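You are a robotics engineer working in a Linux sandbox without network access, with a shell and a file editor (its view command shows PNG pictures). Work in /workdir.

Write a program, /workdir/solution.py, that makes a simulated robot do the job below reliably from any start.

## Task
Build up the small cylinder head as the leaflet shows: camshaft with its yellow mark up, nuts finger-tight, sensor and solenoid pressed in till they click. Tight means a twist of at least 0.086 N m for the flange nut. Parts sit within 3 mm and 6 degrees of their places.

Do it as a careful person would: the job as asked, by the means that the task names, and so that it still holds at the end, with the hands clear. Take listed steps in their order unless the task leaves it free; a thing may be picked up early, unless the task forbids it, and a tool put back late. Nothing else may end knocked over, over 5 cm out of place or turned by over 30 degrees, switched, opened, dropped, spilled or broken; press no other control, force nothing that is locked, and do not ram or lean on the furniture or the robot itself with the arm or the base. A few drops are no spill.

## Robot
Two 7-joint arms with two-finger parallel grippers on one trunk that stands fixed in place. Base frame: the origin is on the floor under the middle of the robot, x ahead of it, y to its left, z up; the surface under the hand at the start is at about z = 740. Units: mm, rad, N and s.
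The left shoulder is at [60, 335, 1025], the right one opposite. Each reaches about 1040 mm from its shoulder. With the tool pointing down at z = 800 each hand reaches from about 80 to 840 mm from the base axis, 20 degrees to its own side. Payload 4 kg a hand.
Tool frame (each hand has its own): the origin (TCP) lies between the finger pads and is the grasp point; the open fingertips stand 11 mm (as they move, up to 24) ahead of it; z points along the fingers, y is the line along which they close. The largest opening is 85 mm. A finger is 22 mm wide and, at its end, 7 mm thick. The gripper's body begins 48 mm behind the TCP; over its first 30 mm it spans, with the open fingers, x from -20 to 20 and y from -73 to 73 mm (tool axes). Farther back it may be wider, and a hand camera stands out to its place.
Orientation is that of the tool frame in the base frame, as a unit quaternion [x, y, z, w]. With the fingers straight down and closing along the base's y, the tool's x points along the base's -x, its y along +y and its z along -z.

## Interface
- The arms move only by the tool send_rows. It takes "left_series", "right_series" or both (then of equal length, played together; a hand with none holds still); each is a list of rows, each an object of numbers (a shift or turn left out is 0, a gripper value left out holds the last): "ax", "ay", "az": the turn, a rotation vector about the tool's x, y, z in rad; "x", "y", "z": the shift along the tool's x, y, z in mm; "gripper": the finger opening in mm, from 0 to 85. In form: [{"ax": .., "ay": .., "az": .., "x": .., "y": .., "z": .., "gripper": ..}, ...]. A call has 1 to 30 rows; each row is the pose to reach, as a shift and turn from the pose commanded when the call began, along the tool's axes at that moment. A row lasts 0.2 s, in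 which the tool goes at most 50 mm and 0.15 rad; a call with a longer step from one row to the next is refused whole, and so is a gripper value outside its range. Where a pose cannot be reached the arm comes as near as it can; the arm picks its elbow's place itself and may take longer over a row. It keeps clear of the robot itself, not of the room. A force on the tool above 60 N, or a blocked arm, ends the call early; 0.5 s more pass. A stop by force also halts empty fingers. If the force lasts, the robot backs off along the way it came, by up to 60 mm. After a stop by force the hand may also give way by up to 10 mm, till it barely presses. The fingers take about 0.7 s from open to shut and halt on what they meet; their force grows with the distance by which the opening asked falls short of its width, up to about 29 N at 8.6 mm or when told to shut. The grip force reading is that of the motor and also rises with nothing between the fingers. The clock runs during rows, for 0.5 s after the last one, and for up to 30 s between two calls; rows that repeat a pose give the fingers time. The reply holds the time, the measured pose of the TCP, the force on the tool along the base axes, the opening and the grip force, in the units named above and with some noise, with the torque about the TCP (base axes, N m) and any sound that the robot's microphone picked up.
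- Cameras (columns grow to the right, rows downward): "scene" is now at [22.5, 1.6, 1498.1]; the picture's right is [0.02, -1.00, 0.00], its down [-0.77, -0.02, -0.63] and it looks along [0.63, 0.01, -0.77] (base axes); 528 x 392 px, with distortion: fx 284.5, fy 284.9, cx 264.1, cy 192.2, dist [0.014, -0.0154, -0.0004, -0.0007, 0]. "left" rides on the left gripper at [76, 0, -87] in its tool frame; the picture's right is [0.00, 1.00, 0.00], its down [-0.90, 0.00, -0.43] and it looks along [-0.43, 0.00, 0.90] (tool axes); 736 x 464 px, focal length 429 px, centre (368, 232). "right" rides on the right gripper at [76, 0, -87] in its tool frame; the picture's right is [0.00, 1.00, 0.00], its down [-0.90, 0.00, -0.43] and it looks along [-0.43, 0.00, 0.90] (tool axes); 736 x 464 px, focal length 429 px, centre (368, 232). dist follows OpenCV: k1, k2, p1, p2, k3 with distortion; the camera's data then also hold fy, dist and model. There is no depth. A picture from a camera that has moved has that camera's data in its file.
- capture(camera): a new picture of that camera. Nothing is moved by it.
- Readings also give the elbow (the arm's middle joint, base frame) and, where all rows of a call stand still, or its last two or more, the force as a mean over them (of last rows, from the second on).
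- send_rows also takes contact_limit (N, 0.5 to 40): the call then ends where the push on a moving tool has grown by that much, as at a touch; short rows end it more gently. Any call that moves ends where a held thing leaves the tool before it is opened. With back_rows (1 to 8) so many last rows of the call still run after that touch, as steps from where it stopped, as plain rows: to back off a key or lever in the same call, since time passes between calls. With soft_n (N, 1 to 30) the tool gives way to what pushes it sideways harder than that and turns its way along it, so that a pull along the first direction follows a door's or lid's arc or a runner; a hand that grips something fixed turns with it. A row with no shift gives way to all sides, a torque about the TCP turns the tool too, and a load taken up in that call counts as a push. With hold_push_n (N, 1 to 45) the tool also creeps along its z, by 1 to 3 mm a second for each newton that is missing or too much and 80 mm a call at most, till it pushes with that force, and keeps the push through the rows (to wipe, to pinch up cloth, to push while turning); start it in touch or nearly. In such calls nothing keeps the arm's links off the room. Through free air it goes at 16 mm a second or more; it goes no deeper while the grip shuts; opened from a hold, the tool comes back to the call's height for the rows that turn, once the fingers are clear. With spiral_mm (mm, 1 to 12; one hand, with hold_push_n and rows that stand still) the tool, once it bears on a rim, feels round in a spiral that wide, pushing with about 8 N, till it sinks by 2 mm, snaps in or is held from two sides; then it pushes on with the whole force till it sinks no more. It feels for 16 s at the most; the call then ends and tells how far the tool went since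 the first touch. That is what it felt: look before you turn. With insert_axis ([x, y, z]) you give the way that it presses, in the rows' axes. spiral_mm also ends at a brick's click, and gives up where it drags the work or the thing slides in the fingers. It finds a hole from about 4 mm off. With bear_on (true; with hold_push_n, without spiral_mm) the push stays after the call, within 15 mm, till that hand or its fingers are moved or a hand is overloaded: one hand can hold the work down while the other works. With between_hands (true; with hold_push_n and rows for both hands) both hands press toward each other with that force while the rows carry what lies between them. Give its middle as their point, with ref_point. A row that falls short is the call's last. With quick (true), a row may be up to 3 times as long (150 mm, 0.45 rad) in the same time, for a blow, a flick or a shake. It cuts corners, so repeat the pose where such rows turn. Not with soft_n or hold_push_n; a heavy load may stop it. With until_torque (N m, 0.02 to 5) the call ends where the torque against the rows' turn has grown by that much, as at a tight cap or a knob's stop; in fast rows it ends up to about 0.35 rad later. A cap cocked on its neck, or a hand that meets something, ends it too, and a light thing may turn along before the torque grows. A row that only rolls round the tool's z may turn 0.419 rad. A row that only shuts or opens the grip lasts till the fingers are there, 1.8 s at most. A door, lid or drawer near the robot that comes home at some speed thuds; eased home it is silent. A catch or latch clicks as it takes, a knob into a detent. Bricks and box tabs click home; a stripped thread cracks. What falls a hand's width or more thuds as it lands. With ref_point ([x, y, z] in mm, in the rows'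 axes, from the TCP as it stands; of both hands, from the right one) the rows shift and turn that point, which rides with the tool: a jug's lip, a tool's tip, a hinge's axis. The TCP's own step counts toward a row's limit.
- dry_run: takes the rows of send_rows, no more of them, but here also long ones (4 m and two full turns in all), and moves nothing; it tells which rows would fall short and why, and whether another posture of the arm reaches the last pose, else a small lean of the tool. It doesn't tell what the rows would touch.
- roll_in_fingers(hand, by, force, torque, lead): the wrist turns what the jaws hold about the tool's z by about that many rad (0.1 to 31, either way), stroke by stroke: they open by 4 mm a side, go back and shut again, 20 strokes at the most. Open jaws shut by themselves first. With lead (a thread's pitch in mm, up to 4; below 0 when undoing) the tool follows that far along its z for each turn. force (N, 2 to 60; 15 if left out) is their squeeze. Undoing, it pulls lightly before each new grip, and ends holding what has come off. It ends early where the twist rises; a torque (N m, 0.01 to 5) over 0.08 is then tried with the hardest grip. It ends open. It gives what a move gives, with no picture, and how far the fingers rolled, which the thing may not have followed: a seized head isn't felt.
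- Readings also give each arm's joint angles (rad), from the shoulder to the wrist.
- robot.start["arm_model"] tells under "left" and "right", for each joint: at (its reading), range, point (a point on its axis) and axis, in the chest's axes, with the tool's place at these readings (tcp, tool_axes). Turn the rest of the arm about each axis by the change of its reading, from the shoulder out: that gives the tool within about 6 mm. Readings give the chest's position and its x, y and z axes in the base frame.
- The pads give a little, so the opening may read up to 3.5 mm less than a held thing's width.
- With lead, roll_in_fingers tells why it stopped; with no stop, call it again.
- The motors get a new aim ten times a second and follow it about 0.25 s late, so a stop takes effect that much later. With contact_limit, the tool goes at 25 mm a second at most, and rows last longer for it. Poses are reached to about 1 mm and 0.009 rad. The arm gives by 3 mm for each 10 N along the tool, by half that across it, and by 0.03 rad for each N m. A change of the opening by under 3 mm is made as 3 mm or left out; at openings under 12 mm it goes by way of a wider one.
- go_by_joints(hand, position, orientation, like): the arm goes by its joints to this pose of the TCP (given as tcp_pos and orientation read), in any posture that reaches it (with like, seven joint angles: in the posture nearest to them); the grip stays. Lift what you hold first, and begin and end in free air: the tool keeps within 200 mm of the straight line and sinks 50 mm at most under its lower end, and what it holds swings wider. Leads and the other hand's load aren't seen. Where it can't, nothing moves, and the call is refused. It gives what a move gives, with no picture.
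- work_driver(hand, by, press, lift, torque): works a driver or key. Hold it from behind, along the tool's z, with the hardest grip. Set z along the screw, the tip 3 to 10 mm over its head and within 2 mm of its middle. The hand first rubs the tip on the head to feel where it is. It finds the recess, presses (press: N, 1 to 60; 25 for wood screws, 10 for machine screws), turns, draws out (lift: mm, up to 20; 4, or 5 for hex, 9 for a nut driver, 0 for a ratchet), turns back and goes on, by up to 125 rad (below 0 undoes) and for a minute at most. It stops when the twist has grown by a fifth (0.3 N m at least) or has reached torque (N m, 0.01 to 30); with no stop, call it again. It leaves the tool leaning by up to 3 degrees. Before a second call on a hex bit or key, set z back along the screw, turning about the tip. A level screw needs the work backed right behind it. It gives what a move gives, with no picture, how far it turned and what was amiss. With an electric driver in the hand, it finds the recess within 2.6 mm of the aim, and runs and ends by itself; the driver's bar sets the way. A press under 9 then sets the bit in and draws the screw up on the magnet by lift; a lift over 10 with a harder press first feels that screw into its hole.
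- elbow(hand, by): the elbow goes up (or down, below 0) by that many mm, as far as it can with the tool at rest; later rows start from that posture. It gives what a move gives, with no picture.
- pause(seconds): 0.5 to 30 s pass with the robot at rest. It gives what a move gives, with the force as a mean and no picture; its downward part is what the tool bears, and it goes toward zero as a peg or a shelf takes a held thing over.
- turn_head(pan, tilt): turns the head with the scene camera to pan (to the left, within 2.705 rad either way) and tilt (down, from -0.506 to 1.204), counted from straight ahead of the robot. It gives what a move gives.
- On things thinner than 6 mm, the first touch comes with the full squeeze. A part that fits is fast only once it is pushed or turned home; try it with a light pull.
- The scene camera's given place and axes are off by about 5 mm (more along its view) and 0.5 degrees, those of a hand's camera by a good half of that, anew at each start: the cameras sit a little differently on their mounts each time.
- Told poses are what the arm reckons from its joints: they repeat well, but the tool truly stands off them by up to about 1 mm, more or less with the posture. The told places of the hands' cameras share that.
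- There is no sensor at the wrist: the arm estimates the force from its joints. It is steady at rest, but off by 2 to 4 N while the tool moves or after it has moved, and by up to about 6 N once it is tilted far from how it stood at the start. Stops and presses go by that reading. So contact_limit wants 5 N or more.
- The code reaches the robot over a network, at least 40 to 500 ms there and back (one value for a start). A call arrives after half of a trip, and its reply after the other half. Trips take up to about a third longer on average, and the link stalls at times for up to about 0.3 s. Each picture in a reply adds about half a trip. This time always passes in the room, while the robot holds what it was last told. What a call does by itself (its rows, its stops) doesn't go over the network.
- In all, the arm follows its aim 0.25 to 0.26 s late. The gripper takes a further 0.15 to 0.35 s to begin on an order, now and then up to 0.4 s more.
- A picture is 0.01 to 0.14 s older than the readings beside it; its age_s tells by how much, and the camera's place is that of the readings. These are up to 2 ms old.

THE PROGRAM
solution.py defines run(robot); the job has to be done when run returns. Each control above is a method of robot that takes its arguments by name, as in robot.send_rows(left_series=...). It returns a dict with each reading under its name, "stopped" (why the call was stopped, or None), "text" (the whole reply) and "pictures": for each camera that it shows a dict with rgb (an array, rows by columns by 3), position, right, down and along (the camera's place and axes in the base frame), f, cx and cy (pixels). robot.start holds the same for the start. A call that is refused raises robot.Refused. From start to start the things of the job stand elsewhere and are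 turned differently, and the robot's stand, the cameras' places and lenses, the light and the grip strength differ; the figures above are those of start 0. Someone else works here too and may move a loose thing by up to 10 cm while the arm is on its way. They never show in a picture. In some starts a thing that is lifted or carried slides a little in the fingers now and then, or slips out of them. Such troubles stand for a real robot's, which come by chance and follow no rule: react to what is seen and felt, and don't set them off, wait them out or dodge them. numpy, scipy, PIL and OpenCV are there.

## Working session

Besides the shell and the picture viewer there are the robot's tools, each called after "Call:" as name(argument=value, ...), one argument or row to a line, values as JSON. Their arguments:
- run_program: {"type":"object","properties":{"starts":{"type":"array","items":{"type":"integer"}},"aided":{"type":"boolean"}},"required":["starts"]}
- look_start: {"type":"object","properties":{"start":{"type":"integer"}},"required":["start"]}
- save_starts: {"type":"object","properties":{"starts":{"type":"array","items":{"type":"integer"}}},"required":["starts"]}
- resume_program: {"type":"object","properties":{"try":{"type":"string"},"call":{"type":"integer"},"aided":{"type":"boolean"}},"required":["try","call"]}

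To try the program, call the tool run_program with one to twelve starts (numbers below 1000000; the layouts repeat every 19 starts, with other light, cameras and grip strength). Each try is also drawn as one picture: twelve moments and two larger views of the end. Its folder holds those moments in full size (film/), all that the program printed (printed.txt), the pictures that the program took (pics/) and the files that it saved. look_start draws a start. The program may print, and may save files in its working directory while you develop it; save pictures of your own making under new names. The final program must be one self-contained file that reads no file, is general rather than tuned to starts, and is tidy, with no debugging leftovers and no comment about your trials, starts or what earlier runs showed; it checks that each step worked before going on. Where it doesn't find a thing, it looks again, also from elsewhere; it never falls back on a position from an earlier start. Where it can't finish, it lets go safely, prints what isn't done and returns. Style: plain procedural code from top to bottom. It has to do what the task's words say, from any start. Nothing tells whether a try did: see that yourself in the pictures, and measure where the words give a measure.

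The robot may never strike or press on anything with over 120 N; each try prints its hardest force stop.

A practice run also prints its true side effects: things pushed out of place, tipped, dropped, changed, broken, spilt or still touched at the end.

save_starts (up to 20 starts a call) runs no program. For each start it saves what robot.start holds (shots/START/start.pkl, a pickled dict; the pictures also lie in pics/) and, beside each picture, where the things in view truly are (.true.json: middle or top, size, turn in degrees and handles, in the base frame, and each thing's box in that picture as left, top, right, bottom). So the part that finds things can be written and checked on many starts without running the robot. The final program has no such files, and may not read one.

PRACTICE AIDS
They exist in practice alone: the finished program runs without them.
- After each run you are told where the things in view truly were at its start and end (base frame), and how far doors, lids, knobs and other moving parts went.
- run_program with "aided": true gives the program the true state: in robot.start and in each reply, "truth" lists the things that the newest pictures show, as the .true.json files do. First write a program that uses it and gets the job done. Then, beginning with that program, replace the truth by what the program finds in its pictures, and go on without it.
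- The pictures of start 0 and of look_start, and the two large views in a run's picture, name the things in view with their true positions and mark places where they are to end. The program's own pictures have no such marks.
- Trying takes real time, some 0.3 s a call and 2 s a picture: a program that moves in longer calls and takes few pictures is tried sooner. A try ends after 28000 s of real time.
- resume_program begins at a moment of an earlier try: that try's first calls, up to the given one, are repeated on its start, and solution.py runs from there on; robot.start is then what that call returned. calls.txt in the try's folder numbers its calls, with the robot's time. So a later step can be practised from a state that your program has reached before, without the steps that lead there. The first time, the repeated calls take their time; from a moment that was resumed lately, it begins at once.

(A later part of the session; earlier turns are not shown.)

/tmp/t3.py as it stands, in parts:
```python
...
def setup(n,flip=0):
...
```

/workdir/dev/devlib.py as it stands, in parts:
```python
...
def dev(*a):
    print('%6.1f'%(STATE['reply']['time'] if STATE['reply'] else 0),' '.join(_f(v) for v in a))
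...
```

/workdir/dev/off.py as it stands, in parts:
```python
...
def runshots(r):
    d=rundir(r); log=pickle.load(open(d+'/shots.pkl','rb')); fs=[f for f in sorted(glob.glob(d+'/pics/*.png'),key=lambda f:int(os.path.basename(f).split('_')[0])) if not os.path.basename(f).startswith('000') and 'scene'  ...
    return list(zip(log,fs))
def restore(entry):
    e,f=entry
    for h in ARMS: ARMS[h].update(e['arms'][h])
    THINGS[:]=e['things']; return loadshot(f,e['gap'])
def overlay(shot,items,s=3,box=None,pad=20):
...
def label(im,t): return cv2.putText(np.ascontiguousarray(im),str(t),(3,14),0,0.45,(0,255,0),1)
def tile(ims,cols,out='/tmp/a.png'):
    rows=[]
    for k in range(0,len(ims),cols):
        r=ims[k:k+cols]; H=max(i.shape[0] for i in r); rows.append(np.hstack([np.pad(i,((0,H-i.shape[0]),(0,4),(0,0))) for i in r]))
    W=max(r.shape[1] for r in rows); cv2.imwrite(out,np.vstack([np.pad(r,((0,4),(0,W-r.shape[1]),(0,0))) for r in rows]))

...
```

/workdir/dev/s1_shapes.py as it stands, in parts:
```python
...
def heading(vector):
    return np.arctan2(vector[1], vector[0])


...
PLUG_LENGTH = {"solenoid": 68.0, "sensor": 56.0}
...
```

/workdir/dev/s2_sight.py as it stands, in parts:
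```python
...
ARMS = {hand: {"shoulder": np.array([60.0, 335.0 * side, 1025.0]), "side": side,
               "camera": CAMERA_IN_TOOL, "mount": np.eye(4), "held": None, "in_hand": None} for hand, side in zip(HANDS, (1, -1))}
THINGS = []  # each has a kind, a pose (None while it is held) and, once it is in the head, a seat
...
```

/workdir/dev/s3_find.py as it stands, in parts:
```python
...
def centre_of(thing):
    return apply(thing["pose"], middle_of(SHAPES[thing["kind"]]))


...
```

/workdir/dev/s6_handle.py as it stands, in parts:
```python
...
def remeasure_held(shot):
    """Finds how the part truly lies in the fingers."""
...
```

Call:
run_program(
  starts=[2],
  aided=true,
)

```text
start 2: the program ran to its end; ended at 1623 s after 557 calls; force stops 0; side effects: none; picture: runs/009_start2/film.png
truly, at the start (base frame, mm): small cylinder head middle [488.0, -51.0, 804.0], turned -1.0 degrees; bucket tappet middle [425.0, 173.0, 752.0], turned -100.0 degrees; bucket tappet middle [466.0, -364.0, 752.0], turned 19.0 degrees; bucket tappet middle [693.0, -231.0, 752.0], turned -156.0 degrees; bucket tappet middle [401.0, -399.0, 752.0], turned 25.0 degrees; short camshaft middle [562.0, 348.0, 785.0], turned -103.0 degrees; camshaft bearing cap middle [348.0, 342.0, 750.0], turned 19.0 degrees; camshaft bearing cap middle [479.0, 107.0, 750.0], turned -54.0 degrees; flange nut middle [547.0, -487.0, 746.0], turned 31.0 degrees; flange nut middle [534.0, -317.0, 746.0], turned -147.0 degrees; flange nut middle [737.0, -313.0, 746.0], turned 5.0 degrees; flange nut middle [566.0, -229.0, 746.0], turned -143.0 degrees; cam sensor middle [683.0, -150.0, 752.0], turned 59.0 degrees; oil solenoid middle [483.0, -251.0, 752.0], turned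 141.0 degrees; sensor stand middle [621.0, -248.0, 755.0], turned -85.0 degrees; camshaft rest middle [559.0, 333.0, 763.0], turned -103.0 degrees
truly, at the end (base frame, mm): small cylinder head middle [488.0, -51.0, 804.0], turned 0.0 degrees; bucket tappet middle [518.0, -38.0, 810.0], turned 160.0 degrees; short camshaft middle [474.0, -37.0, 839.0], turned 0.0 degrees; camshaft bearing cap middle [543.0, -38.0, 849.0], turned 0.0 degrees; camshaft bearing cap middle [433.0, -37.0, 849.0], turned -1.0 degrees; flange nut middle [433.0, -61.0, 865.0], turned 121.0 degrees; flange nut middle [433.0, -13.0, 865.0], turned 108.0 degrees; flange nut middle [543.0, -14.0, 865.0], turned 107.0 degrees; flange nut middle [543.0, -62.0, 865.0], turned 139.0 degrees; cam sensor middle [576.0, -95.0, 829.0], turned -50.0 degrees; oil solenoid middle [483.0, -94.0, 835.0], turned -93.0 degrees; camshaft rest middle [558.0, 333.0, 763.0], turned -102.0 degrees
..................................................................................................................................................................................................................................................................................................................................................................................................................................................................................................................................................................................................................................................................................................................................................................................................................................................................................................................................................................................................................................................................................................................................................................................................................................................................................................................................................................................................................................................................................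.................................................................................................................................................................................................................................................................................................................................................................................................................................................................................................................................................................................................................................................................................................................................................................................................................................................................................................................................................................................................................................................................................................................
```

```bash
cd /workdir; grep -v '^\.\.\.' runs/009_start2/printed.txt | cut -c1-230 | awk 'NR>20' | grep -v 'things\|settled' | head -75
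```

```text
       shot 11 right
  98.2 PLAN tappet 2 right seat
       shot 12 right
 109.0    hover [-0.88 0.82 0.09] <[-1.03 -0.62 0.09] [0.11 -0.01 -0.01]> 0.65
 115.3    felt <[0.12 0.4 -0] [-0.02 0.11 0.06]> p=[693.8 -229.2 778.5] F=[-1.4 -0.5 0.4] T=[0.13 -0.18 0.2] gap=44.5 gf=0.1
 116.7    shut p=[693.8 -229.2 778.5] F=[-1.4 -0.5 0.4] T=[0.12 -0.17 0.22] gap=0.0 gf=35.1
       shot 13 right
 129.4 PLAN tappet 2 right seat
       shot 14 right
 140.8    hover [0.2 0.24 0] <[0.02 -0.31 0] [0.1 -0.01 0]> 0.42
 145.1    felt <[0.3 -0 0.02] [0.09 -0.1 -0.04]> p=[402.7 -399 778.3] F=[-0.7 -1.2 -0.2] T=[0.17 -0.01 0.2] gap=44.5 gf=0.0
 146.4    shut p=[402.7 -399 778.5] F=[-0.7 -1.3 0] T=[0.17 -0.01 0.21] gap=30.1 gf=44.0
       shot 15 right
 154.8    held <[1.71 0 -1.44] [0 1.13 -0]> in tool [-1.71 0 1.44] 0.73
 154.8    head <[-0.37 -0.11 0.36] [-0.01 -0.06 0.01]> 0.72
       shot 16 right
 156.2    held <[0.36 -0 -0.33] [-0 -0.26 0.01]> in tool [-0.36 -0 0.34] 0.7
 156.2    head <[0.1 -0.1 0.3] [0.05 -0.03 -0]> 0.7
 162.7    felt <[-0.8 0.2 -0.45] [0.42 -0.15 0.01]> p=[409.6 -36.2 837.7] F=[-4 -1.8 1.8] T=[0.16 0.09 0.1] gap=30.1 gf=43.5
 162.7    short of seat -1.53
       shot 17 right
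       shot 18 right
       shot 19 right
 174.7 PLAN tappet 2 right seat
       shot 20 right
 181.2    hover [0.56 -1.09 0.06] <[-1.03 0.66 0.06] [-0.02 -0.01 0.01]> 0.47
 187.4    felt <[-0 0.04 -0.12] [0.1 -0.15 -0.27]> p=[467.5 -364.7 778.5] F=[-1 -0.2 0.8] T=[0 -0.05 0.23] gap=44.5 gf=0.0
 189.3    shut p=[467.6 -364.8 778.8] F=[-0.7 -0.2 0.9] T=[-0.01 -0.02 0.21] gap=30.1 gf=43.8
       shot 21 right
 196.9    held <[1.44 -0.12 -0.73] [0 -2.04 0.1]> in tool [-1.43 -0.13 0.73] 0.47
 196.9    head <[0.22 0.05 -0.38] [-0.03 -0.03 -0.01]> 0.74
       shot 22 right
 200.3    held <[0.08 0.04 -0.07] [0.01 -0.07 0.08]> in tool [-0.08 0.04 0.07] 0.66
 200.3    head <[-0.01 0.13 0.04] [-0 0 -0.01]> 0.67
 207.0    felt <[-0.23 0.03 -1.02] [-0.1 0.06 -0.02]> p=[459.5 -36.2 837.3] F=[-3.4 -0.7 0.9] T=[0 -0.29 0.09] gap=30.1 gf=43.8
 207.0    short of seat -0.99
       shot 23 right
       shot 24 right
       shot 25 right
       shot 26 right
 221.9 PLAN tappet 2 right seat
       shot 27 right
 229.5    hover [0.26 0.25 0.13] <[-0.36 0.01 0.13] [-0.01 -0.01 0]> 0.47
 235.9    felt <[0.28 0.84 -0.08] [0.11 0.01 0]> p=[682.1 -286.4 778.6] F=[-1.2 -1.3 0.1] T=[0.18 -0.15 0.01] gap=44.8 gf=0.0
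 237.6    shut p=[682.1 -286.4 779.1] F=[-1.9 -0.9 -1] T=[0.15 -0.27 -0.03] gap=30.1 gf=44.0
       shot 28 right
 246.9    held <[0.94 -0.03 -1.59] [0 1.73 -0.04]> in tool [-0.94 -0.03 1.59] 0.57
 246.9    head <[0.12 -0.58 -0.1] [0.05 -0.01 0.01]> 0.73
       shot 29 right
 251.2    held <[0.4 0.02 -0.43] [-0 -0.2 0]> in tool [-0.38 0.02 0.44] 0.63
 251.2    head <[0.13 0.2 0.08] [0.01 -0.02 0]> 0.73
 258.1    felt <[-0.44 -0.05 0.25] [-0.03 -0.13 0.01]> p=[520 -36.9 837.5] F=[-4.5 -1.4 0.8] T=[0.07 -0.12 0.15] gap=30.1 gf=44.0
 258.1    short of seat -2.24
       shot 30 right
       shot 31 right
       shot 32 left
 274.9 PLAN tappet 2.02 left seat
       shot 33 left
 283.8    hover [0.14 -0.24 0.01] <[-0.28 0 0.01] [0 -0.01 0]> 0.45
 290.2    felt <[-0.65 0.37 0.47] [0 -0.13 -0.21]> p=[424.5 173 777.9] F=[0.4 -1.1 -1.1] T=[0.17 0.13 0.09] gap=43.9 gf=0.0
 291.4    shut p=[424.8 173.4 778.4] F=[-0.1 -2.2 -2.5] T=[0.2 0.04 0.09] gap=30.1 gf=44.1
       shot 34 left
 299.9    held <[1.14 0.02 -1.01] [0.01 1.35 0]> in tool [-1.14 0.01 1.01] 0.4
 299.9    head <[-0.98 -0.78 0.28] [-0.2 -0.01 -0.03]> 0.63
       shot 35 left
 304.2    held <[-0.06 -0.03 -0.1] [0 0.23 -0.04]> in tool [0.06 -0.03 0.1] 0.58
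 304.2    head <[0.25 0.03 0.24] [-0.05 0 -0.02]> 0.6
 310.8    felt <[-0.17 0.55 0.06] [0.27 -0.39 0.07]> p=[570.2 -38.7 836.9] F=[-1.4 -1 -0.7] T=[0.23 0.25 0.08] gap=30.1 gf=43.7
 310.8    short of seat -2.04
       shot 36 left
       shot 37 left
       shot 38 left
 320.9 PLAN camshaft 0.03 left seat
       shot 39 left
 331.5    hover [0.34 0.03 -0.29] <[-0.29 -0.32 -0.1] [-0 0.01 0.04]> 0.52
```

View /workdir/runs/009_start2/film.png

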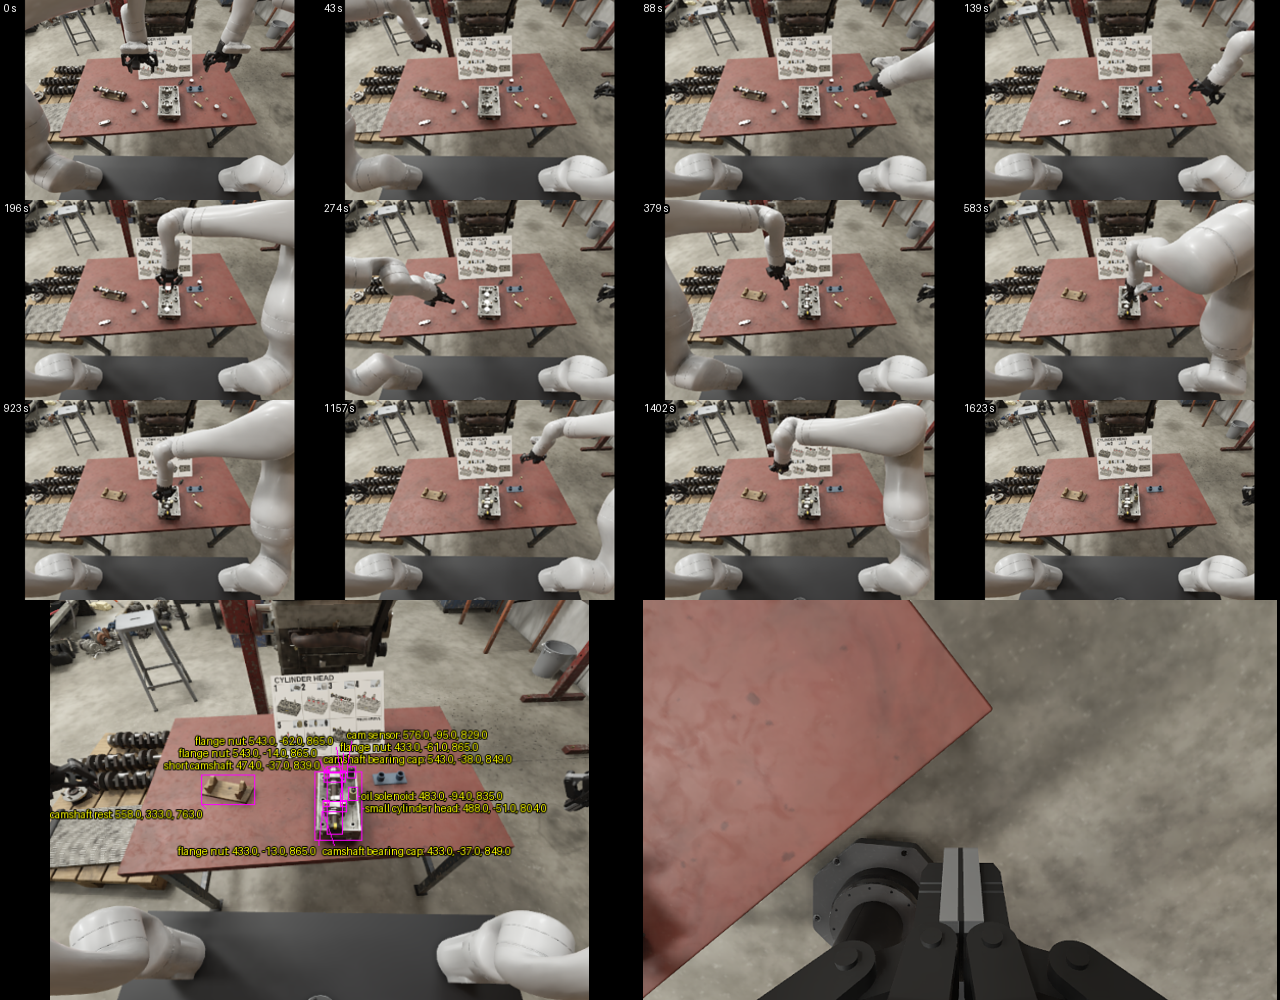

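```bash
cd /workdir; ls -l --time-style=full-iso runs/009_start2 | cut -c30-; grep -v '^\.\.\.' runs/009_start2/printed.txt | awk 'NR>20' | grep -v 'things\|settled\|shot\|^left\|^right\|^chest\|^head pan' | tail -n +44 | cut -c1-330 | awk '!/rolled/' | awk '$1<700 || $1>1400'
```

```text
305 1970-01-01 00:00:00.000000000 +0000 calls.txt
096 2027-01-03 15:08:40.659891668 +0000 film
046 1970-01-01 00:00:00.000000000 +0000 film.png
288 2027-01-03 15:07:57.826609630 +0000 pics
642 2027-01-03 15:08:03.043893358 +0000 printed.txt
892 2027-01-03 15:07:57.939893587 +0000 shots.pkl
413 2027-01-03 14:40:35.893957981 +0000 solution.py
 310.8    short of seat -2.04
 320.9 PLAN camshaft 0.03 left seat
 331.5    hover [0.34 0.03 -0.29] <[-0.29 -0.32 -0.1] [-0 0.01 0.04]> 0.52
 337.8    felt <[0.6 0.88 0.17] [0.04 0.15 0.18]> p=[559.6 338.4 798.4] F=[0.4 -0.6 0.8] T=[0.17 0.19 0.06] gap=37.6 gf=0.1
 338.9    shut p=[560.1 338.5 798.8] F=[0 -0.2 1] T=[0.12 0.09 0.04] gap=23.6 gf=43.9
 351.2    held <[0.15 0 0.22] [-0 0.12 -0.02]> in tool [0.22 0 -0.15] 0.39
 351.2    head <[-0.14 -0.19 -0.13] [0.03 0.01 0]> 0.73
 355.5    held <[0 0 0] [-0 0.01 -0.03]> in tool [0 0 -0] 0.39
 355.5    head <[-0.12 -0.01 0.02] [-0.02 -0 -0]> 0.74
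 363.0    felt <[0.43 0.4 -1.35] [-0.02 0.05 0.32]> p=[482.4 -38 852.6] F=[-0.6 0.3 -2.3] T=[0.09 -0.07 -0.04] gap=23.6 gf=43.2
 363.0    short of seat -0.64
 372.5 PLAN cap 0.63 left seat
 380.3    hover [0.26 -0.44 0.4] <[-0.51 0.06 0.4] [-0.3 -0.01 0]> 0.74
 386.6    felt <[-0.62 0.41 -0.04] [0.08 -0.19 -0.36]> p=[478.7 106.5 763.1] F=[1.3 -1.6 0.3] T=[0.28 0.3 0.09] gap=80.5 gf=0.0
 388.4    shut p=[478.7 106.3 763.6] F=[1.5 -1.6 0.2] T=[0.27 0.35 0.12] gap=66.4 gf=43.3
 397.0    held <[-0.12 0.04 -0.77] [-0.1 0.67 -0.05]> in tool [0.12 0.04 0.77] 0.44
 397.0    head <[-0.07 -0.12 0.2] [-0.01 -0 -0.01]> 0.69
 401.4    held <[-0.03 0 -0.1] [-0.01 0.6 -0.05]> in tool [0.04 0 0.1] 0.47
 401.4    head <[0.05 -0.17 -0.17] [-0.01 0.01 -0.02]> 0.73
 410.1    felt <[0.2 0.23 -1.74] [0.3 -0 0.14]> p=[432.9 -37.3 862.5] F=[0.1 -0.3 2.9] T=[0.03 0 0.04] gap=66.4 gf=42.8
 410.1    short of seat -0.26
 423.6 PLAN cap 0.73 left seat
 435.2    hover [0.09 -0.61 0.26] <[0.11 0.6 0.26] [-0.05 -0 -0]> 0.62
 441.5    felt <[-0.03 -0.2 0.11] [0.19 0 -0]> p=[348.4 341.5 762.8] F=[1.7 -1.2 0.4] T=[0.2 0.29 0.04] gap=79.9 gf=0.1
 443.2    shut p=[348.7 341.2 763.2] F=[2 -0.5 -0.2] T=[0.09 0.34 0.04] gap=66.4 gf=43.9
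 452.5    held <[-0.42 0.04 -0.93] [0.09 1.32 -0.08]> in tool [0.42 0.04 0.93] 0.47
 452.5    head <[0 0.57 0.27] [0.01 0.03 -0.01]> 0.66
 456.8    held <[0.03 -0.01 -0.05] [-0.08 0.04 -0.05]> in tool [-0.03 -0.01 0.05] 0.47
 456.8    head <[0.07 0.02 -0.12] [-0.01 0.04 -0.01]> 0.66
 465.5    felt <[-0.23 0.68 -1.5] [0.09 0.25 -0.24]> p=[543.1 -38.4 862.5] F=[-0.7 -0.3 2.4] T=[0.15 0.1 0.04] gap=66.4 gf=43.7
 465.5    short of seat -0.49
 483.7 PLAN nut 2 right seat
 493.4    hover [-0.28 -0.31 0.08] <[0.41 -0.08 0.08] [0.83 0 0]> 0.82
 499.9    felt <[0.95 0.13 -0.64] [0.17 -0.21 0.12]> p=[548.4 -486.6 768.3] F=[-2 -0.8 -0.2] T=[0.12 -0.35 0.17] gap=26.8 gf=0.0
 501.3    shut p=[548.2 -486.6 768.3] F=[-2 -1 -0.7] T=[0.14 -0.35 0.15] gap=12.8 gf=43.0
 508.8    held <[-0.34 -0.01 0.25] [0.02 -0.27 0.01]> in tool [0.34 -0.01 -0.25] 0.62
 508.8    head <[0.6 1.26 -0.87] [0.17 0.05 0.05]> 0.78
 513.3    held <[-0.07 -0 0.14] [0.02 -0.1 0]> in tool [0.07 -0 -0.14] 0.66
 513.3    head <[-0.17 -0.17 -0.27] [-0.02 0.03 0.04]> 0.79
 518.4    reply right stopped in row 6 (right hand): the force on the tool changed by as much as was asked; the commanded pose now lies on the row's line, as far along as the tool got | stopped in row 6 (right hand): the force on the tool changed by as much as was asked; the commanded pose now lies on the row's line, as far alon
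 518.4    felt <[-0.08 -0.33 -10.74] [0.4 0.1 -0.2]> p=[433.1 -60.3 894.7] F=[-1 -0.2 0.9] T=[0.13 -0.1 0.1] gap=12.8 gf=43.5
 518.4    short of seat 8.74
strokes: 6
strokes: 6
strokes: 4
stopped: the twist at the wrist rose to the torque asked for
strokes: 6
strokes: 6
strokes: 5
stopped: the twist at the wrist rose to the torque asked for
strokes: 6
strokes: 6
strokes: 5
stopped: the twist at the wrist rose to the torque asked for
strokes: 6
strokes: 6
strokes: 4
stopped: the twist at the wrist rose to the torque asked for
1403.3    held <[-3.04 -0.31 -0.04] [0.29 2.85 -0.81]> in tool [1.36 -0.31 -2.71] 0.47
1408.3    reply right stopped in row 11 (right hand): the force on the tool changed by as much as was asked; the commanded pose now lies on the row's line, as far along as the tool got | stopped in row 11 (right hand): the force on the tool changed by as much as was asked; the commanded pose now lies on the row's line, as far al
1408.3    felt <[1.66 0.23 -2.66] [-0.18 0.48 0.43]> p=[580.8 124.7 768.6] F=[-2.1 -1.9 0.7] T=[0.15 -0.11 -0.01] gap=24.5 gf=43.9
1416.4 PLAN solenoid 1.16 right seat
1427.4    hover [-3.51 2.11 -1.51] <[1.43 -3.65 1.94] [0 -1.53 1.61]> 0.5
1433.9    felt <[0.24 -0.02 0.4] [0.25 -0.34 0.21]> p=[573.8 120.6 765.8] F=[-3.1 -3 0.4] T=[0.09 -0.28 -0.05] gap=37.3 gf=0.1
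1435.5    shut p=[573.7 120.6 765.8] F=[-2.8 -2.7 0.7] T=[0.07 -0.27 -0.06] gap=23.9 gf=44.0
1438.7    refused it found no way there; nothing moved
1438.7    refused it found no way there; nothing moved
1446.5    held <[-0.49 -0.21 -1.17] [0.09 3.61 -0.13]> in tool [1.17 -0.22 0.49] 0.41
1446.5    head <[-0.04 -0.87 0.74] [-0.04 -0 0]> 0.62
1451.6    held <[-2.25 0.1 0.17] [-0.04 2.23 0.11]> in tool [1.37 0.09 -1.79] 0.48
1451.6    head <[0 0.21 -0.35] [-0.01 0.03 0.02]> 0.58
1457.1    reply right stopped in row 9 (right hand): the force on the tool changed by as much as was asked; the commanded pose now lies on the row's line, as far along as the tool got | stopped in row 9 (right hand): the force on the tool changed by as much as was asked; the commanded pose now lies on the row's line, as far alon
1457.1    felt <[-15.07 -0.03 -13.97] [0.11 -0.04 -0.05]> p=[478.3 -111.6 869.9] F=[-0.9 -1.1 -0.4] T=[0.11 -0.02 -0.02] gap=23.9 gf=43.7
1457.1    short of seat 18.53
1471.1    reply right stopped in row 16 (right hand): the force on the tool changed by as much as was asked; the commanded pose now lies on the row's line, as far along as the tool got | stopped in row 16 (right hand): the force on the tool changed by as much as was asked; the commanded pose now lies on the row's line, as far al
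1471.1    felt <[0.2 -0.05 -2.21] [0.41 -0.04 -0.16]> p=[483.4 -94.3 893.9] F=[-2.5 -1.7 0.9] T=[0.3 -0.3 0.26] gap=0.0 gf=33.8
1473.6    reply right None | heard: snap p=[483.4 -93.9 892.4] F=[-7.1 -5.3 20.1] T=[0.2 -0.08 0.23] gap=0.0 gf=33.9
1473.6    pressed 20 <[-0.14 -0.25 1.29] [0.41 0.08 0.31]> p=[483.4 -93.9 892.4] F=[-7.1 -5.3 20.1] T=[0.2 -0.08 0.23] gap=0.0 gf=33.9
1476.2    pressed 35 <[-0.14 -0.25 1.39] [0.41 0.22 0.53]> p=[483.4 -93.9 892.3] F=[-10.9 -8.2 34.8] T=[0.15 0.03 0.23] gap=0.0 gf=33.5
1478.8    pressed 45 <[-0.23 -0.3 1.39] [0.26 0.32 0.58]> p=[483.4 -93.8 892.3] F=[-13.3 -10 44.1] T=[0.11 0.09 0.26] gap=0.0 gf=34.3
1488.8 PLAN sensor 4.72 right <[494.22 163.99 753.6] [30 87.14 -180]>
1496.5    hover [0.2 -0.12 0.69] <[-0.67 -0.02 -0.27] [0.02 1.42 0.21]> 0.51
1503.0    felt <[-0.08 -0.35 -0.85] [-0.41 0.16 -0.41]> p=[675.2 -142.9 766.4] F=[-1.3 -1.5 0.3] T=[0.14 -0.07 0.18] gap=37.3 gf=0.0
1504.3    shut p=[675.2 -143 766.4] F=[-1.3 -1.7 0.3] T=[0.14 -0.06 0.17] gap=24.5 gf=43.7
1513.2    held <[-1.75 -0.14 -1.18] [-0 0.65 -0.16]> in tool [1.19 -0.12 -1.74] 0.43
1517.9    reply right stopped in row 10 (right hand): the force on the tool changed by as much as was asked; the commanded pose now lies on the row's line, as far along as the tool got | stopped in row 10 (right hand): the force on the tool changed by as much as was asked; the commanded pose now lies on the row's line, as far al
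1517.9    felt <[0.41 -0.33 -2.79] [-0.14 0.06 -0.23]> p=[460.8 145.1 766.6] F=[-2.9 -0.8 0.1] T=[0.02 -0.29 0.18] gap=24.5 gf=43.7
1527.0 PLAN sensor 0.67 right seat
1538.5    hover [-1.39 -1.11 -0.21] <[0.1 0.21 1.77] [0.01 0.41 0.18]> 0.59
1545.7    felt <[-0.13 -0.12 0.61] [0.31 0.08 -0.24]> p=[443.7 142.6 764.5] F=[-3 -3.4 -0.4] T=[0.19 -0.22 0.05] gap=37.6 gf=0.0
1547.1    shut p=[443.6 142.6 764.4] F=[-2.9 -3.4 0] T=[0.17 -0.18 0.08] gap=23.6 gf=43.7
1560.6    held <[0.08 0.09 -0.63] [-0.14 3.39 0.26]> in tool [0.38 0.09 0.51] 0.45
1560.6    head <[-0.11 -0.17 -0.42] [0.11 -0.01 -0.02]> 0.61
1563.0    held <[-0.13 -0.05 -0.02] [0.02 0.45 -0.03]> in tool [0.1 -0.05 -0.08] 0.46
1563.0    head <[0.04 0.02 0.05] [-0.02 -0.01 0.03]> 0.6
1570.5    reply right stopped in row 18 (right hand): the force on the tool changed by as much as was asked; the commanded pose now lies on the row's line, as far along as the tool got | stopped in row 18 (right hand): the force on the tool changed by as much as was asked; the commanded pose now lies on the row's line, as far al
1570.5    felt <[-5.81 0.13 -5.66] [-0.28 0.06 0.06]> p=[571.4 -112 857.3] F=[-2.3 -0.2 1.7] T=[-0.21 -0.15 0.09] gap=23.6 gf=44.0
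1570.5    short of seat 6.09
1588.2    felt <[-0.32 -0.31 -2.7] [0.1 -0.21 0.14]> p=[576.3 -94.5 881.9] F=[-2.5 -3.5 3.1] T=[0.33 -0.27 0.28] gap=0.0 gf=33.4
1590.7    pressed 20 <[-0.34 -1.48 -0.1] [0.1 -0.13 0.45]> p=[577.3 -93.9 881.3] F=[-6.8 -5.7 19.9] T=[0.28 -0.19 0.25] gap=0.0 gf=34.2
1593.3    reply right None | heard: snap p=[577 -94.6 880.1] F=[-11.6 -8.4 35.4] T=[0.24 0 0.21] gap=0.0 gf=33.7
1593.3    pressed 35 <[0.12 -0.87 1.1] [0.1 0.01 0.67]> p=[577 -94.6 880.1] F=[-11.6 -8.4 35.4] T=[0.24 0 0.21] gap=0.0 gf=33.7
1595.9    pressed 45 <[0.12 -0.87 1.1] [0.1 0.01 0.67]> p=[577 -94.6 880.1] F=[-14.5 -10.1 44.7] T=[0.24 0.08 0.24] gap=0.0 gf=33.5
```

```bash
cd /workdir; grep -v '^left_\|^right_joint\|^chest\|^head pan\|right_elbow\|joints allow' runs/009_start2/printed.txt | awk '/ 518.4    short/{f=1} f' | head -52 | cut -c1-260; grep -n 'reply right stopped' runs/009_start2/printed.txt | head -1 | cut -c300-; grep 'rolled <' runs/009_start2/printed.txt | cut -c1-80
```

```text
 518.4    short of seat 8.74
       shot 60 right
 583.0    reply right None | fingers rolled: 17.977 | strokes: 6 p=[434.3 -60.8 892.1] F=[-1.4 0.2 -0.8] T=[-0.09 -0.17 0.06] gap=20.0 gf=0.0
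 583.0    rolled <[-1.41 -0.51 -6.16] [-49.42 -0.46 -0.43]> time: 583.0
right_tcp_pos: [434.3, -60.8, 892.1]
right_orientation: [-0.29, 0.957, 0.009, 0.001]
right_force: [-1.4, 0.2, -0.8]
right_mean force: [-1.58, 0.18, -0.82]
right_wrist_torque: [-0.09, -0.17, 0.06]
right_finger_gap: 20.0
right_grip_force: 0.0
fingers rolled: 17.977
strokes: 6
       shot 61 right
 655.6    reply right None | fingers rolled: 16.232 | strokes: 6 p=[434.1 -61.3 890.8] F=[-1.8 -1.3 -0.3] T=[0.15 -0.25 0.06] gap=20.0 gf=0.0
 655.6    rolled <[-1.36 -1.05 -4.86] [-18.8 -0.46 -0.72]> time: 655.6
right_tcp_pos: [434.1, -61.3, 890.8]
right_orientation: [-0.027, 1.0, 0.01, 0.001]
right_force: [-1.8, -1.3, -0.3]
right_mean force: [-1.76, -1.33, -0.4]
right_wrist_torque: [0.15, -0.25, 0.06]
right_finger_gap: 20.0
right_grip_force: 0.0
fingers rolled: 16.232
strokes: 6
       shot 62 right
 690.5    reply right the twist at the wrist rose to the torque asked for | fingers rolled: 3.368 | strokes: 4 | stopped: the twist at the wrist rose to the torque asked for p=[433.8 -61.1 890.7] F=[-2.6 -1.7 -0.4] T=[0.23 -0.3 0.04] gap=20.0 gf=0.1
 690.5    rolled <[-1.02 -0.94 -4.75] [-167.11 -0.07 1.08]> time: 690.5
right_tcp_pos: [433.8, -61.1, 890.7]
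right_orientation: [0.969, -0.247, -0.002, -0.012]
right_force: [-2.6, -1.7, -0.4]
right_mean force: [-2.27, -1.62, -0.45]
right_wrist_torque: [0.23, -0.3, 0.04]
right_finger_gap: 20.0
right_grip_force: 0.1
fingers rolled: 3.368
strokes: 4
stopped: the twist at the wrist rose to the torque asked for
       shot 63 right
       shot 64 right
       shot 65 right
 701.9    things sta[621 -247]0.53 sol[483 -251]0.51 nut[535 -316]0.66 nut[566 -228]0.68
 701.9 PLAN nut 2 right seat
       shot 66 right
 710.4    hover [-0.27 -0.35 0.1] <[0.44 -0.06 0.1] [1.7 0 0]> 0.82
 715.7    settled <[-0.48 0.07 -0.12] [0.07 0.11 0.2]>
 717.8    felt <[0.61 -1.3 0.38] [0.07 -0.36 0.08]> p=[533.9 -315.4 767.3] F=[-0.1 -2.1 1.2] T=[0.41 0.11 0.16] gap=27.2 gf=0.1
 719.2    shut p=[535 -315.5 767.8] F=[-1.6 -2 0.2] T=[0.35 -0.08 0.06] gap=12.8 gf=44.0
       shot 67 right
 730.9    held <[-0.38 -0.04 0.72] [0.01 -0.04 -0]> in tool [0.38 -0.04 -0.72] 0.29
 730.9    head <[0.55 -0.04 0.18] [0.03 -0.03 -0.01]> 0.74
 735.1    settled <[0.43 -0.22 0.07] [0.2 -0.37 0.04]>
lies on the row's line, as far along as the tool got p=[433.1 -60.3 894.7] F=[-1 -0.2 0.9] T=[0.13 -0.1 0.1] gap=12.8 gf=43.5
 583.0    rolled <[-1.41 -0.51 -6.16] [-49.42 -0.46 -0.43]> time: 583.0
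 655.6    rolled <[-1.36 -1.05 -4.86] [-18.8 -0.46 -0.72]> time: 655.6
 690.5    rolled <[-1.02 -0.94 -4.75] [-167.11 -0.07 1.08]> time: 690.5
 801.5    rolled <[0.6 -0.18 -6.56] [130.43 -0.55 -0.23]> time: 801.5
 873.0    rolled <[0.92 -0.48 -4.57] [130.54 -0.95 -0.51]> time: 873.0
 922.9    rolled <[-0.07 0.58 -4.05] [-48.65 0.51 0.71]> time: 922.9
1026.5    rolled <[0.74 0.04 -7.21] [100.08 -1.02 -0.3]> time: 1026.5
1098.0    rolled <[0.42 1.01 -4.6] [100.3 -1.31 0.68]> time: 1098.0
1148.5    rolled <[0.44 -0.03 -3.21] [-50.12 1.52 0.3]> time: 1148.5
1256.5    rolled <[-0.38 -0.59 -6.6] [-60.11 -0.84 -0.11]> time: 1256.5
1327.7    rolled <[0.22 -0.95 -4.9] [-59.64 -0.58 0.41]> time: 1327.7
1364.5    rolled <[0.81 -0.94 -4.6] [132.3 0.87 -0.27]> time: 1364.5
```

```bash
cd /workdir; grep -B1 ' held ' runs/009_start2/printed.txt | grep shot | awk '{printf "%s ",$2}'; cat > /tmp/t1.py <<'E'
import sys; sys.path.insert(0,'/workdir/dev')
from off import *
S=runshots(9); ims=[]
held=[k for k,(e,f) in enumerate(S) if e['arms'][e['hand']]['held']]
print([(k,S[k][0]['arms'][S[k][0]['hand']]['held']['kind']) for k in held][-14:])
for k in map(int,sys.argv[1:]):
    s=restore(S[k]); a=ARMS[s['hand']]; kind=a['held']['kind']
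    p0=s['tool']@a['in_hand']; remeasure_held(s)
    ims.append(label(overlay(s,[(kind,s['tool']@a['in_hand'],None)],2,box=(238,200,498,464)),k))
    ims.append(cv2.resize(s['rgb'][200:464,238:498,::-1],None,fx=2,fy=2,interpolation=cv2.INTER_CUBIC))
tile(ims[0::2]+ims[1::2],len(ims)//2)
E
python3 /tmp/t1.py 15 22 35
```

```text
15 16 21 22 28 29 34 35 40 41 46 47 52 53 58 59 67 68 76 77 85 86 94 97 98 104 107 108 [(85, 'nut'), (86, 'nut'), (87, 'nut'), (88, 'nut'), (89, 'nut'), (90, 'nut'), (94, 'solenoid'), (97, 'solenoid'), (98, 'solenoid'), (99, 'solenoid'), (104, 'sensor'), (107, 'sensor'), (108, 'sensor'), (109, 'sensor')]
   0.0    held <[1.71 0 -1.44] [0 1.13 -0]> in tool [-1.71 0 1.44] 0.73
   0.0    held <[0.08 0.04 -0.07] [0.01 -0.07 0.08]> in tool [-0.08 0.04 0.07] 0.66
   0.0    held <[-0.06 -0.03 -0.1] [0 0.23 -0.04]> in tool [0.06 -0.03 0.1] 0.58
```

View /tmp/a.png

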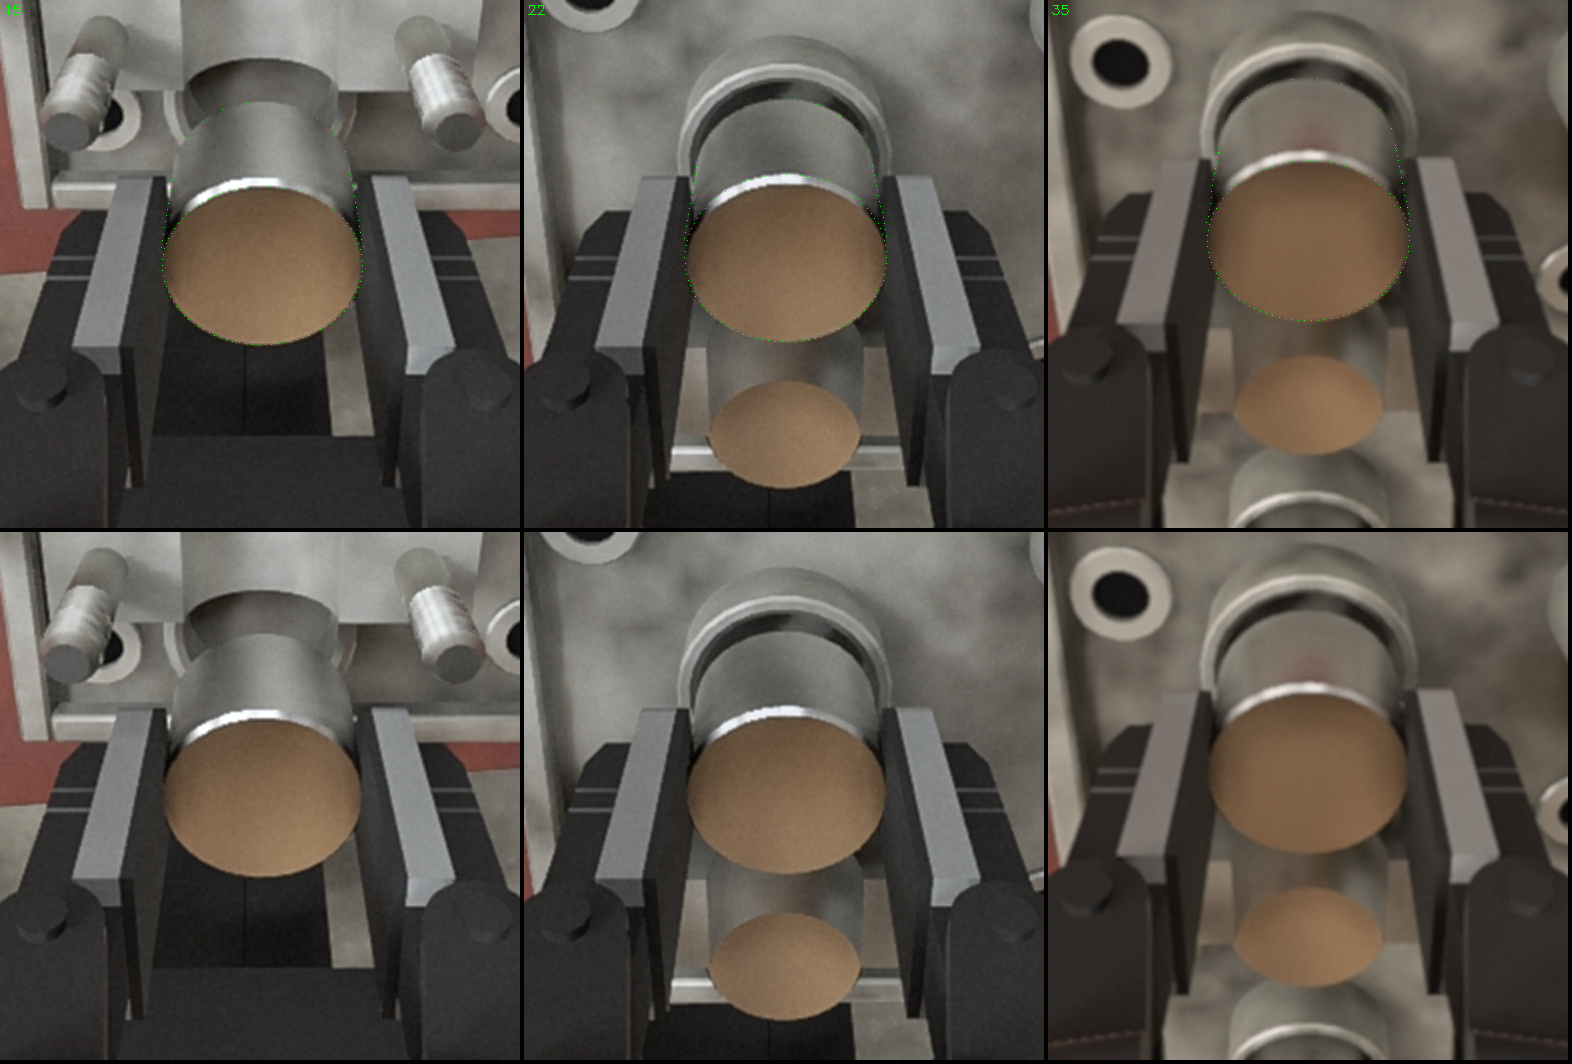

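```bash
cd /workdir; sed -i 's/2,box=(238,200,498,464)),k))/3,box=(278,215,458,464)),k))/; s/s\[.rgb.\]\[200:464,238:498,::-1\],None,fx=2,fy=2/s["rgb"][215:464,278:458,::-1],None,fx=3,fy=3/' /tmp/t1.py; python3 /tmp/t1.py 94 98 108 | tail -3
```

```text
   0.0    held <[-3.04 -0.31 -0.04] [0.29 2.85 -0.81]> in tool [1.36 -0.31 -2.71] 0.47
   0.0    held <[-2.25 0.1 0.17] [-0.04 2.23 0.11]> in tool [1.37 0.09 -1.79] 0.48
   0.0    held <[-0.13 -0.05 -0.02] [0.02 0.45 -0.03]> in tool [0.1 -0.05 -0.08] 0.46
```

View /tmp/a.png

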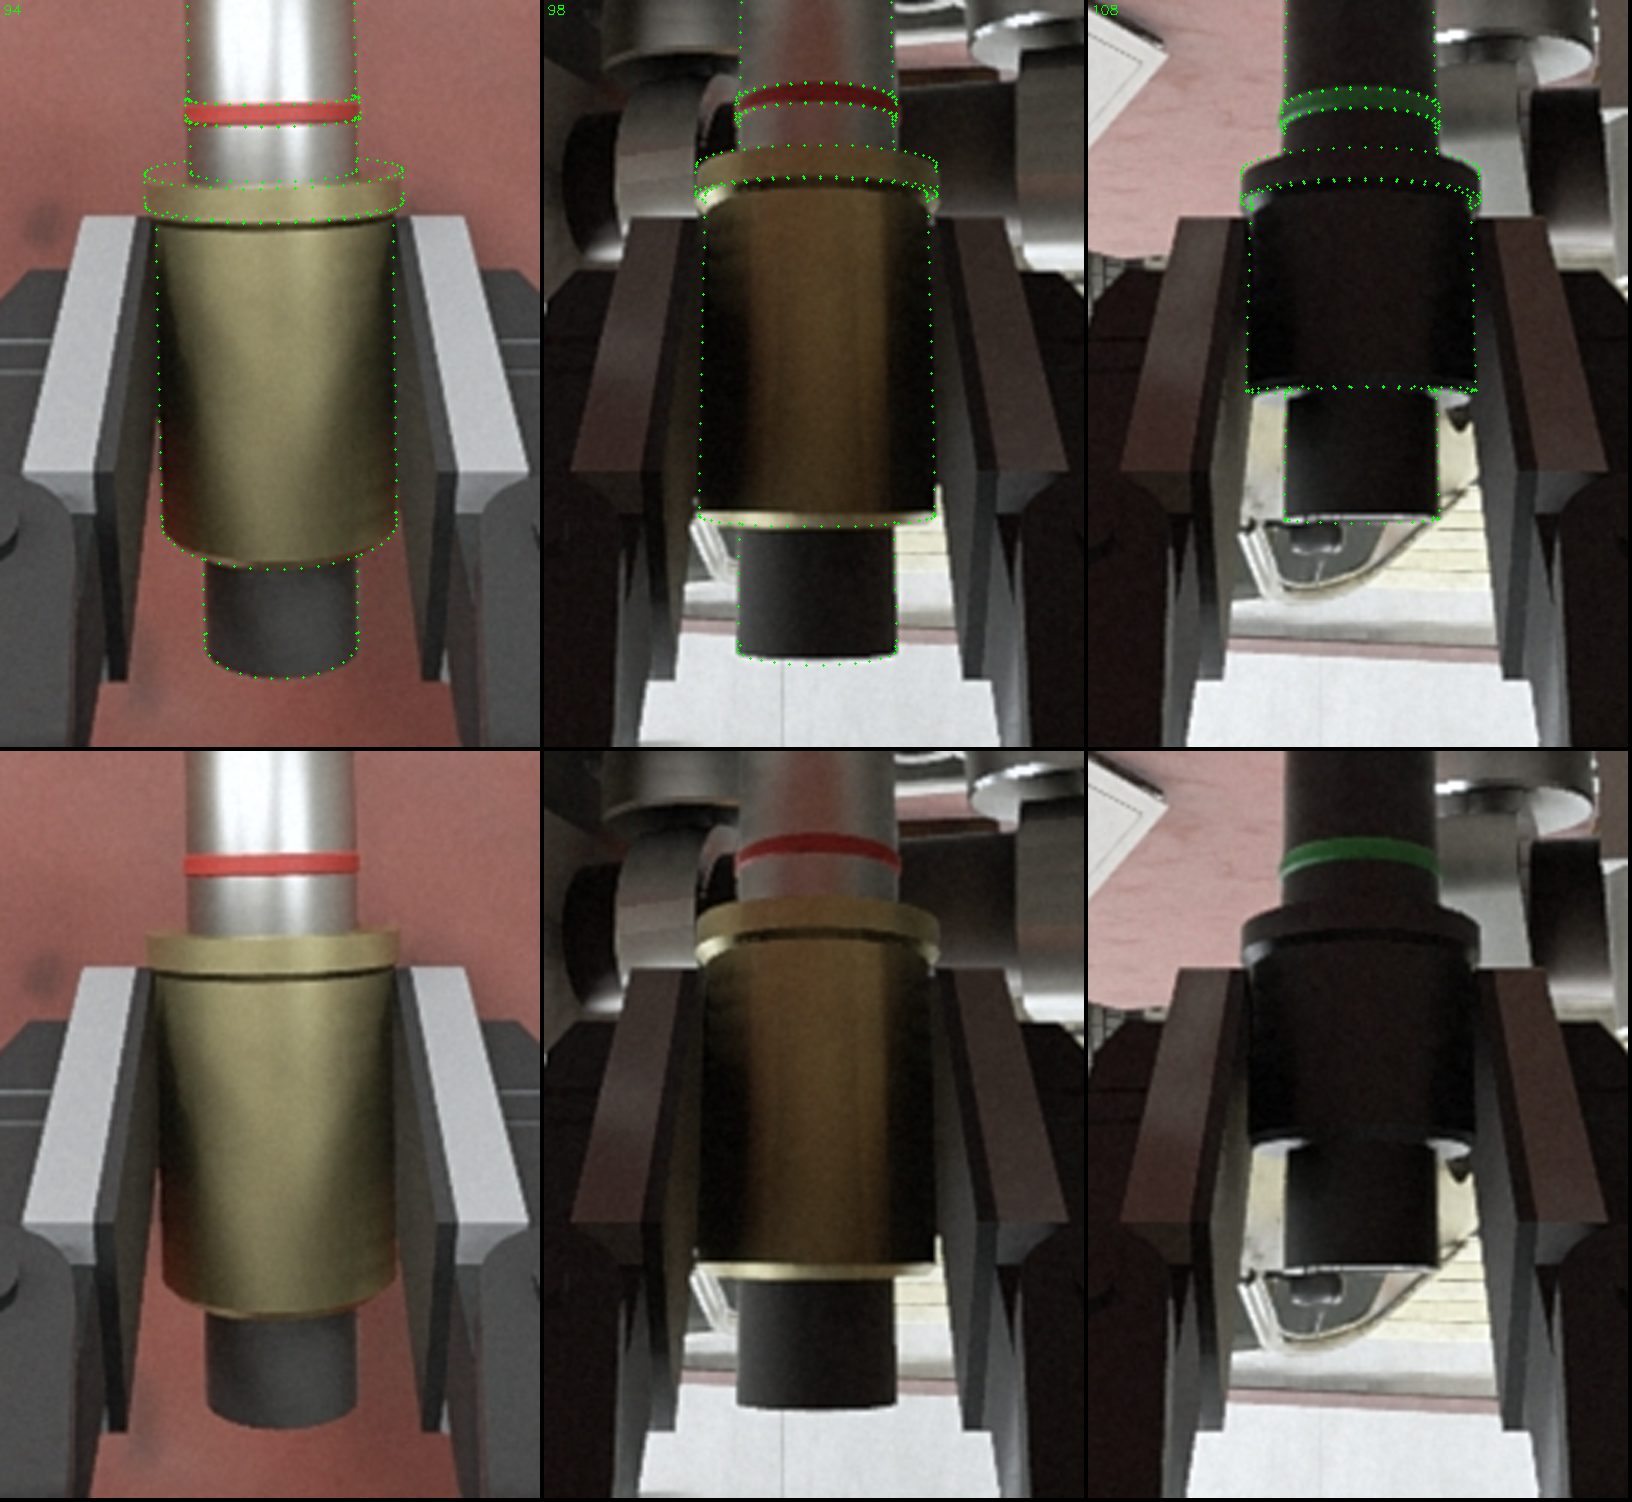

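```bash
cd /workdir; sed -i 's/3,box=(278,215,458,464)),k))/3,box=(278,200,458,464)),k))/; s/\[215:464,278:458/[200:464,278:458/' /tmp/t1.py; python3 /tmp/t1.py 47 59 67 | tail -3; cat > /tmp/t4.py <<'E'
import sys; sys.path.insert(0,'/tmp')
from t3 import *
setup(16,16.0)
for t in THINGS: dev(t['kind'],centre_of(t),np.degrees(heading(t['pose'][:3,2 if t['kind'] in PLUG_LENGTH else 0])))
E
python3 /tmp/t4.py | grep 'head\|sol\|sen\|sta'
```

```text
   0.0    held <[-0.03 0 -0.1] [-0.01 0.6 -0.05]> in tool [0.04 0 0.1] 0.47
   0.0    held <[-0.07 -0 0.14] [0.02 -0.1 0]> in tool [0.07 -0 -0.14] 0.66
   0.0    held <[-0.38 -0.04 0.72] [0.01 -0.04 -0]> in tool [0.38 -0.04 -0.72] 0.29
   0.0 head [534.96 -31.58 803.5] -78
   0.0 sensor [530 -224 752.2] -173.27
   0.0 solenoid [481 -234 752.09] -52.27
   0.0 stand [648 -284 755.5] -83
```

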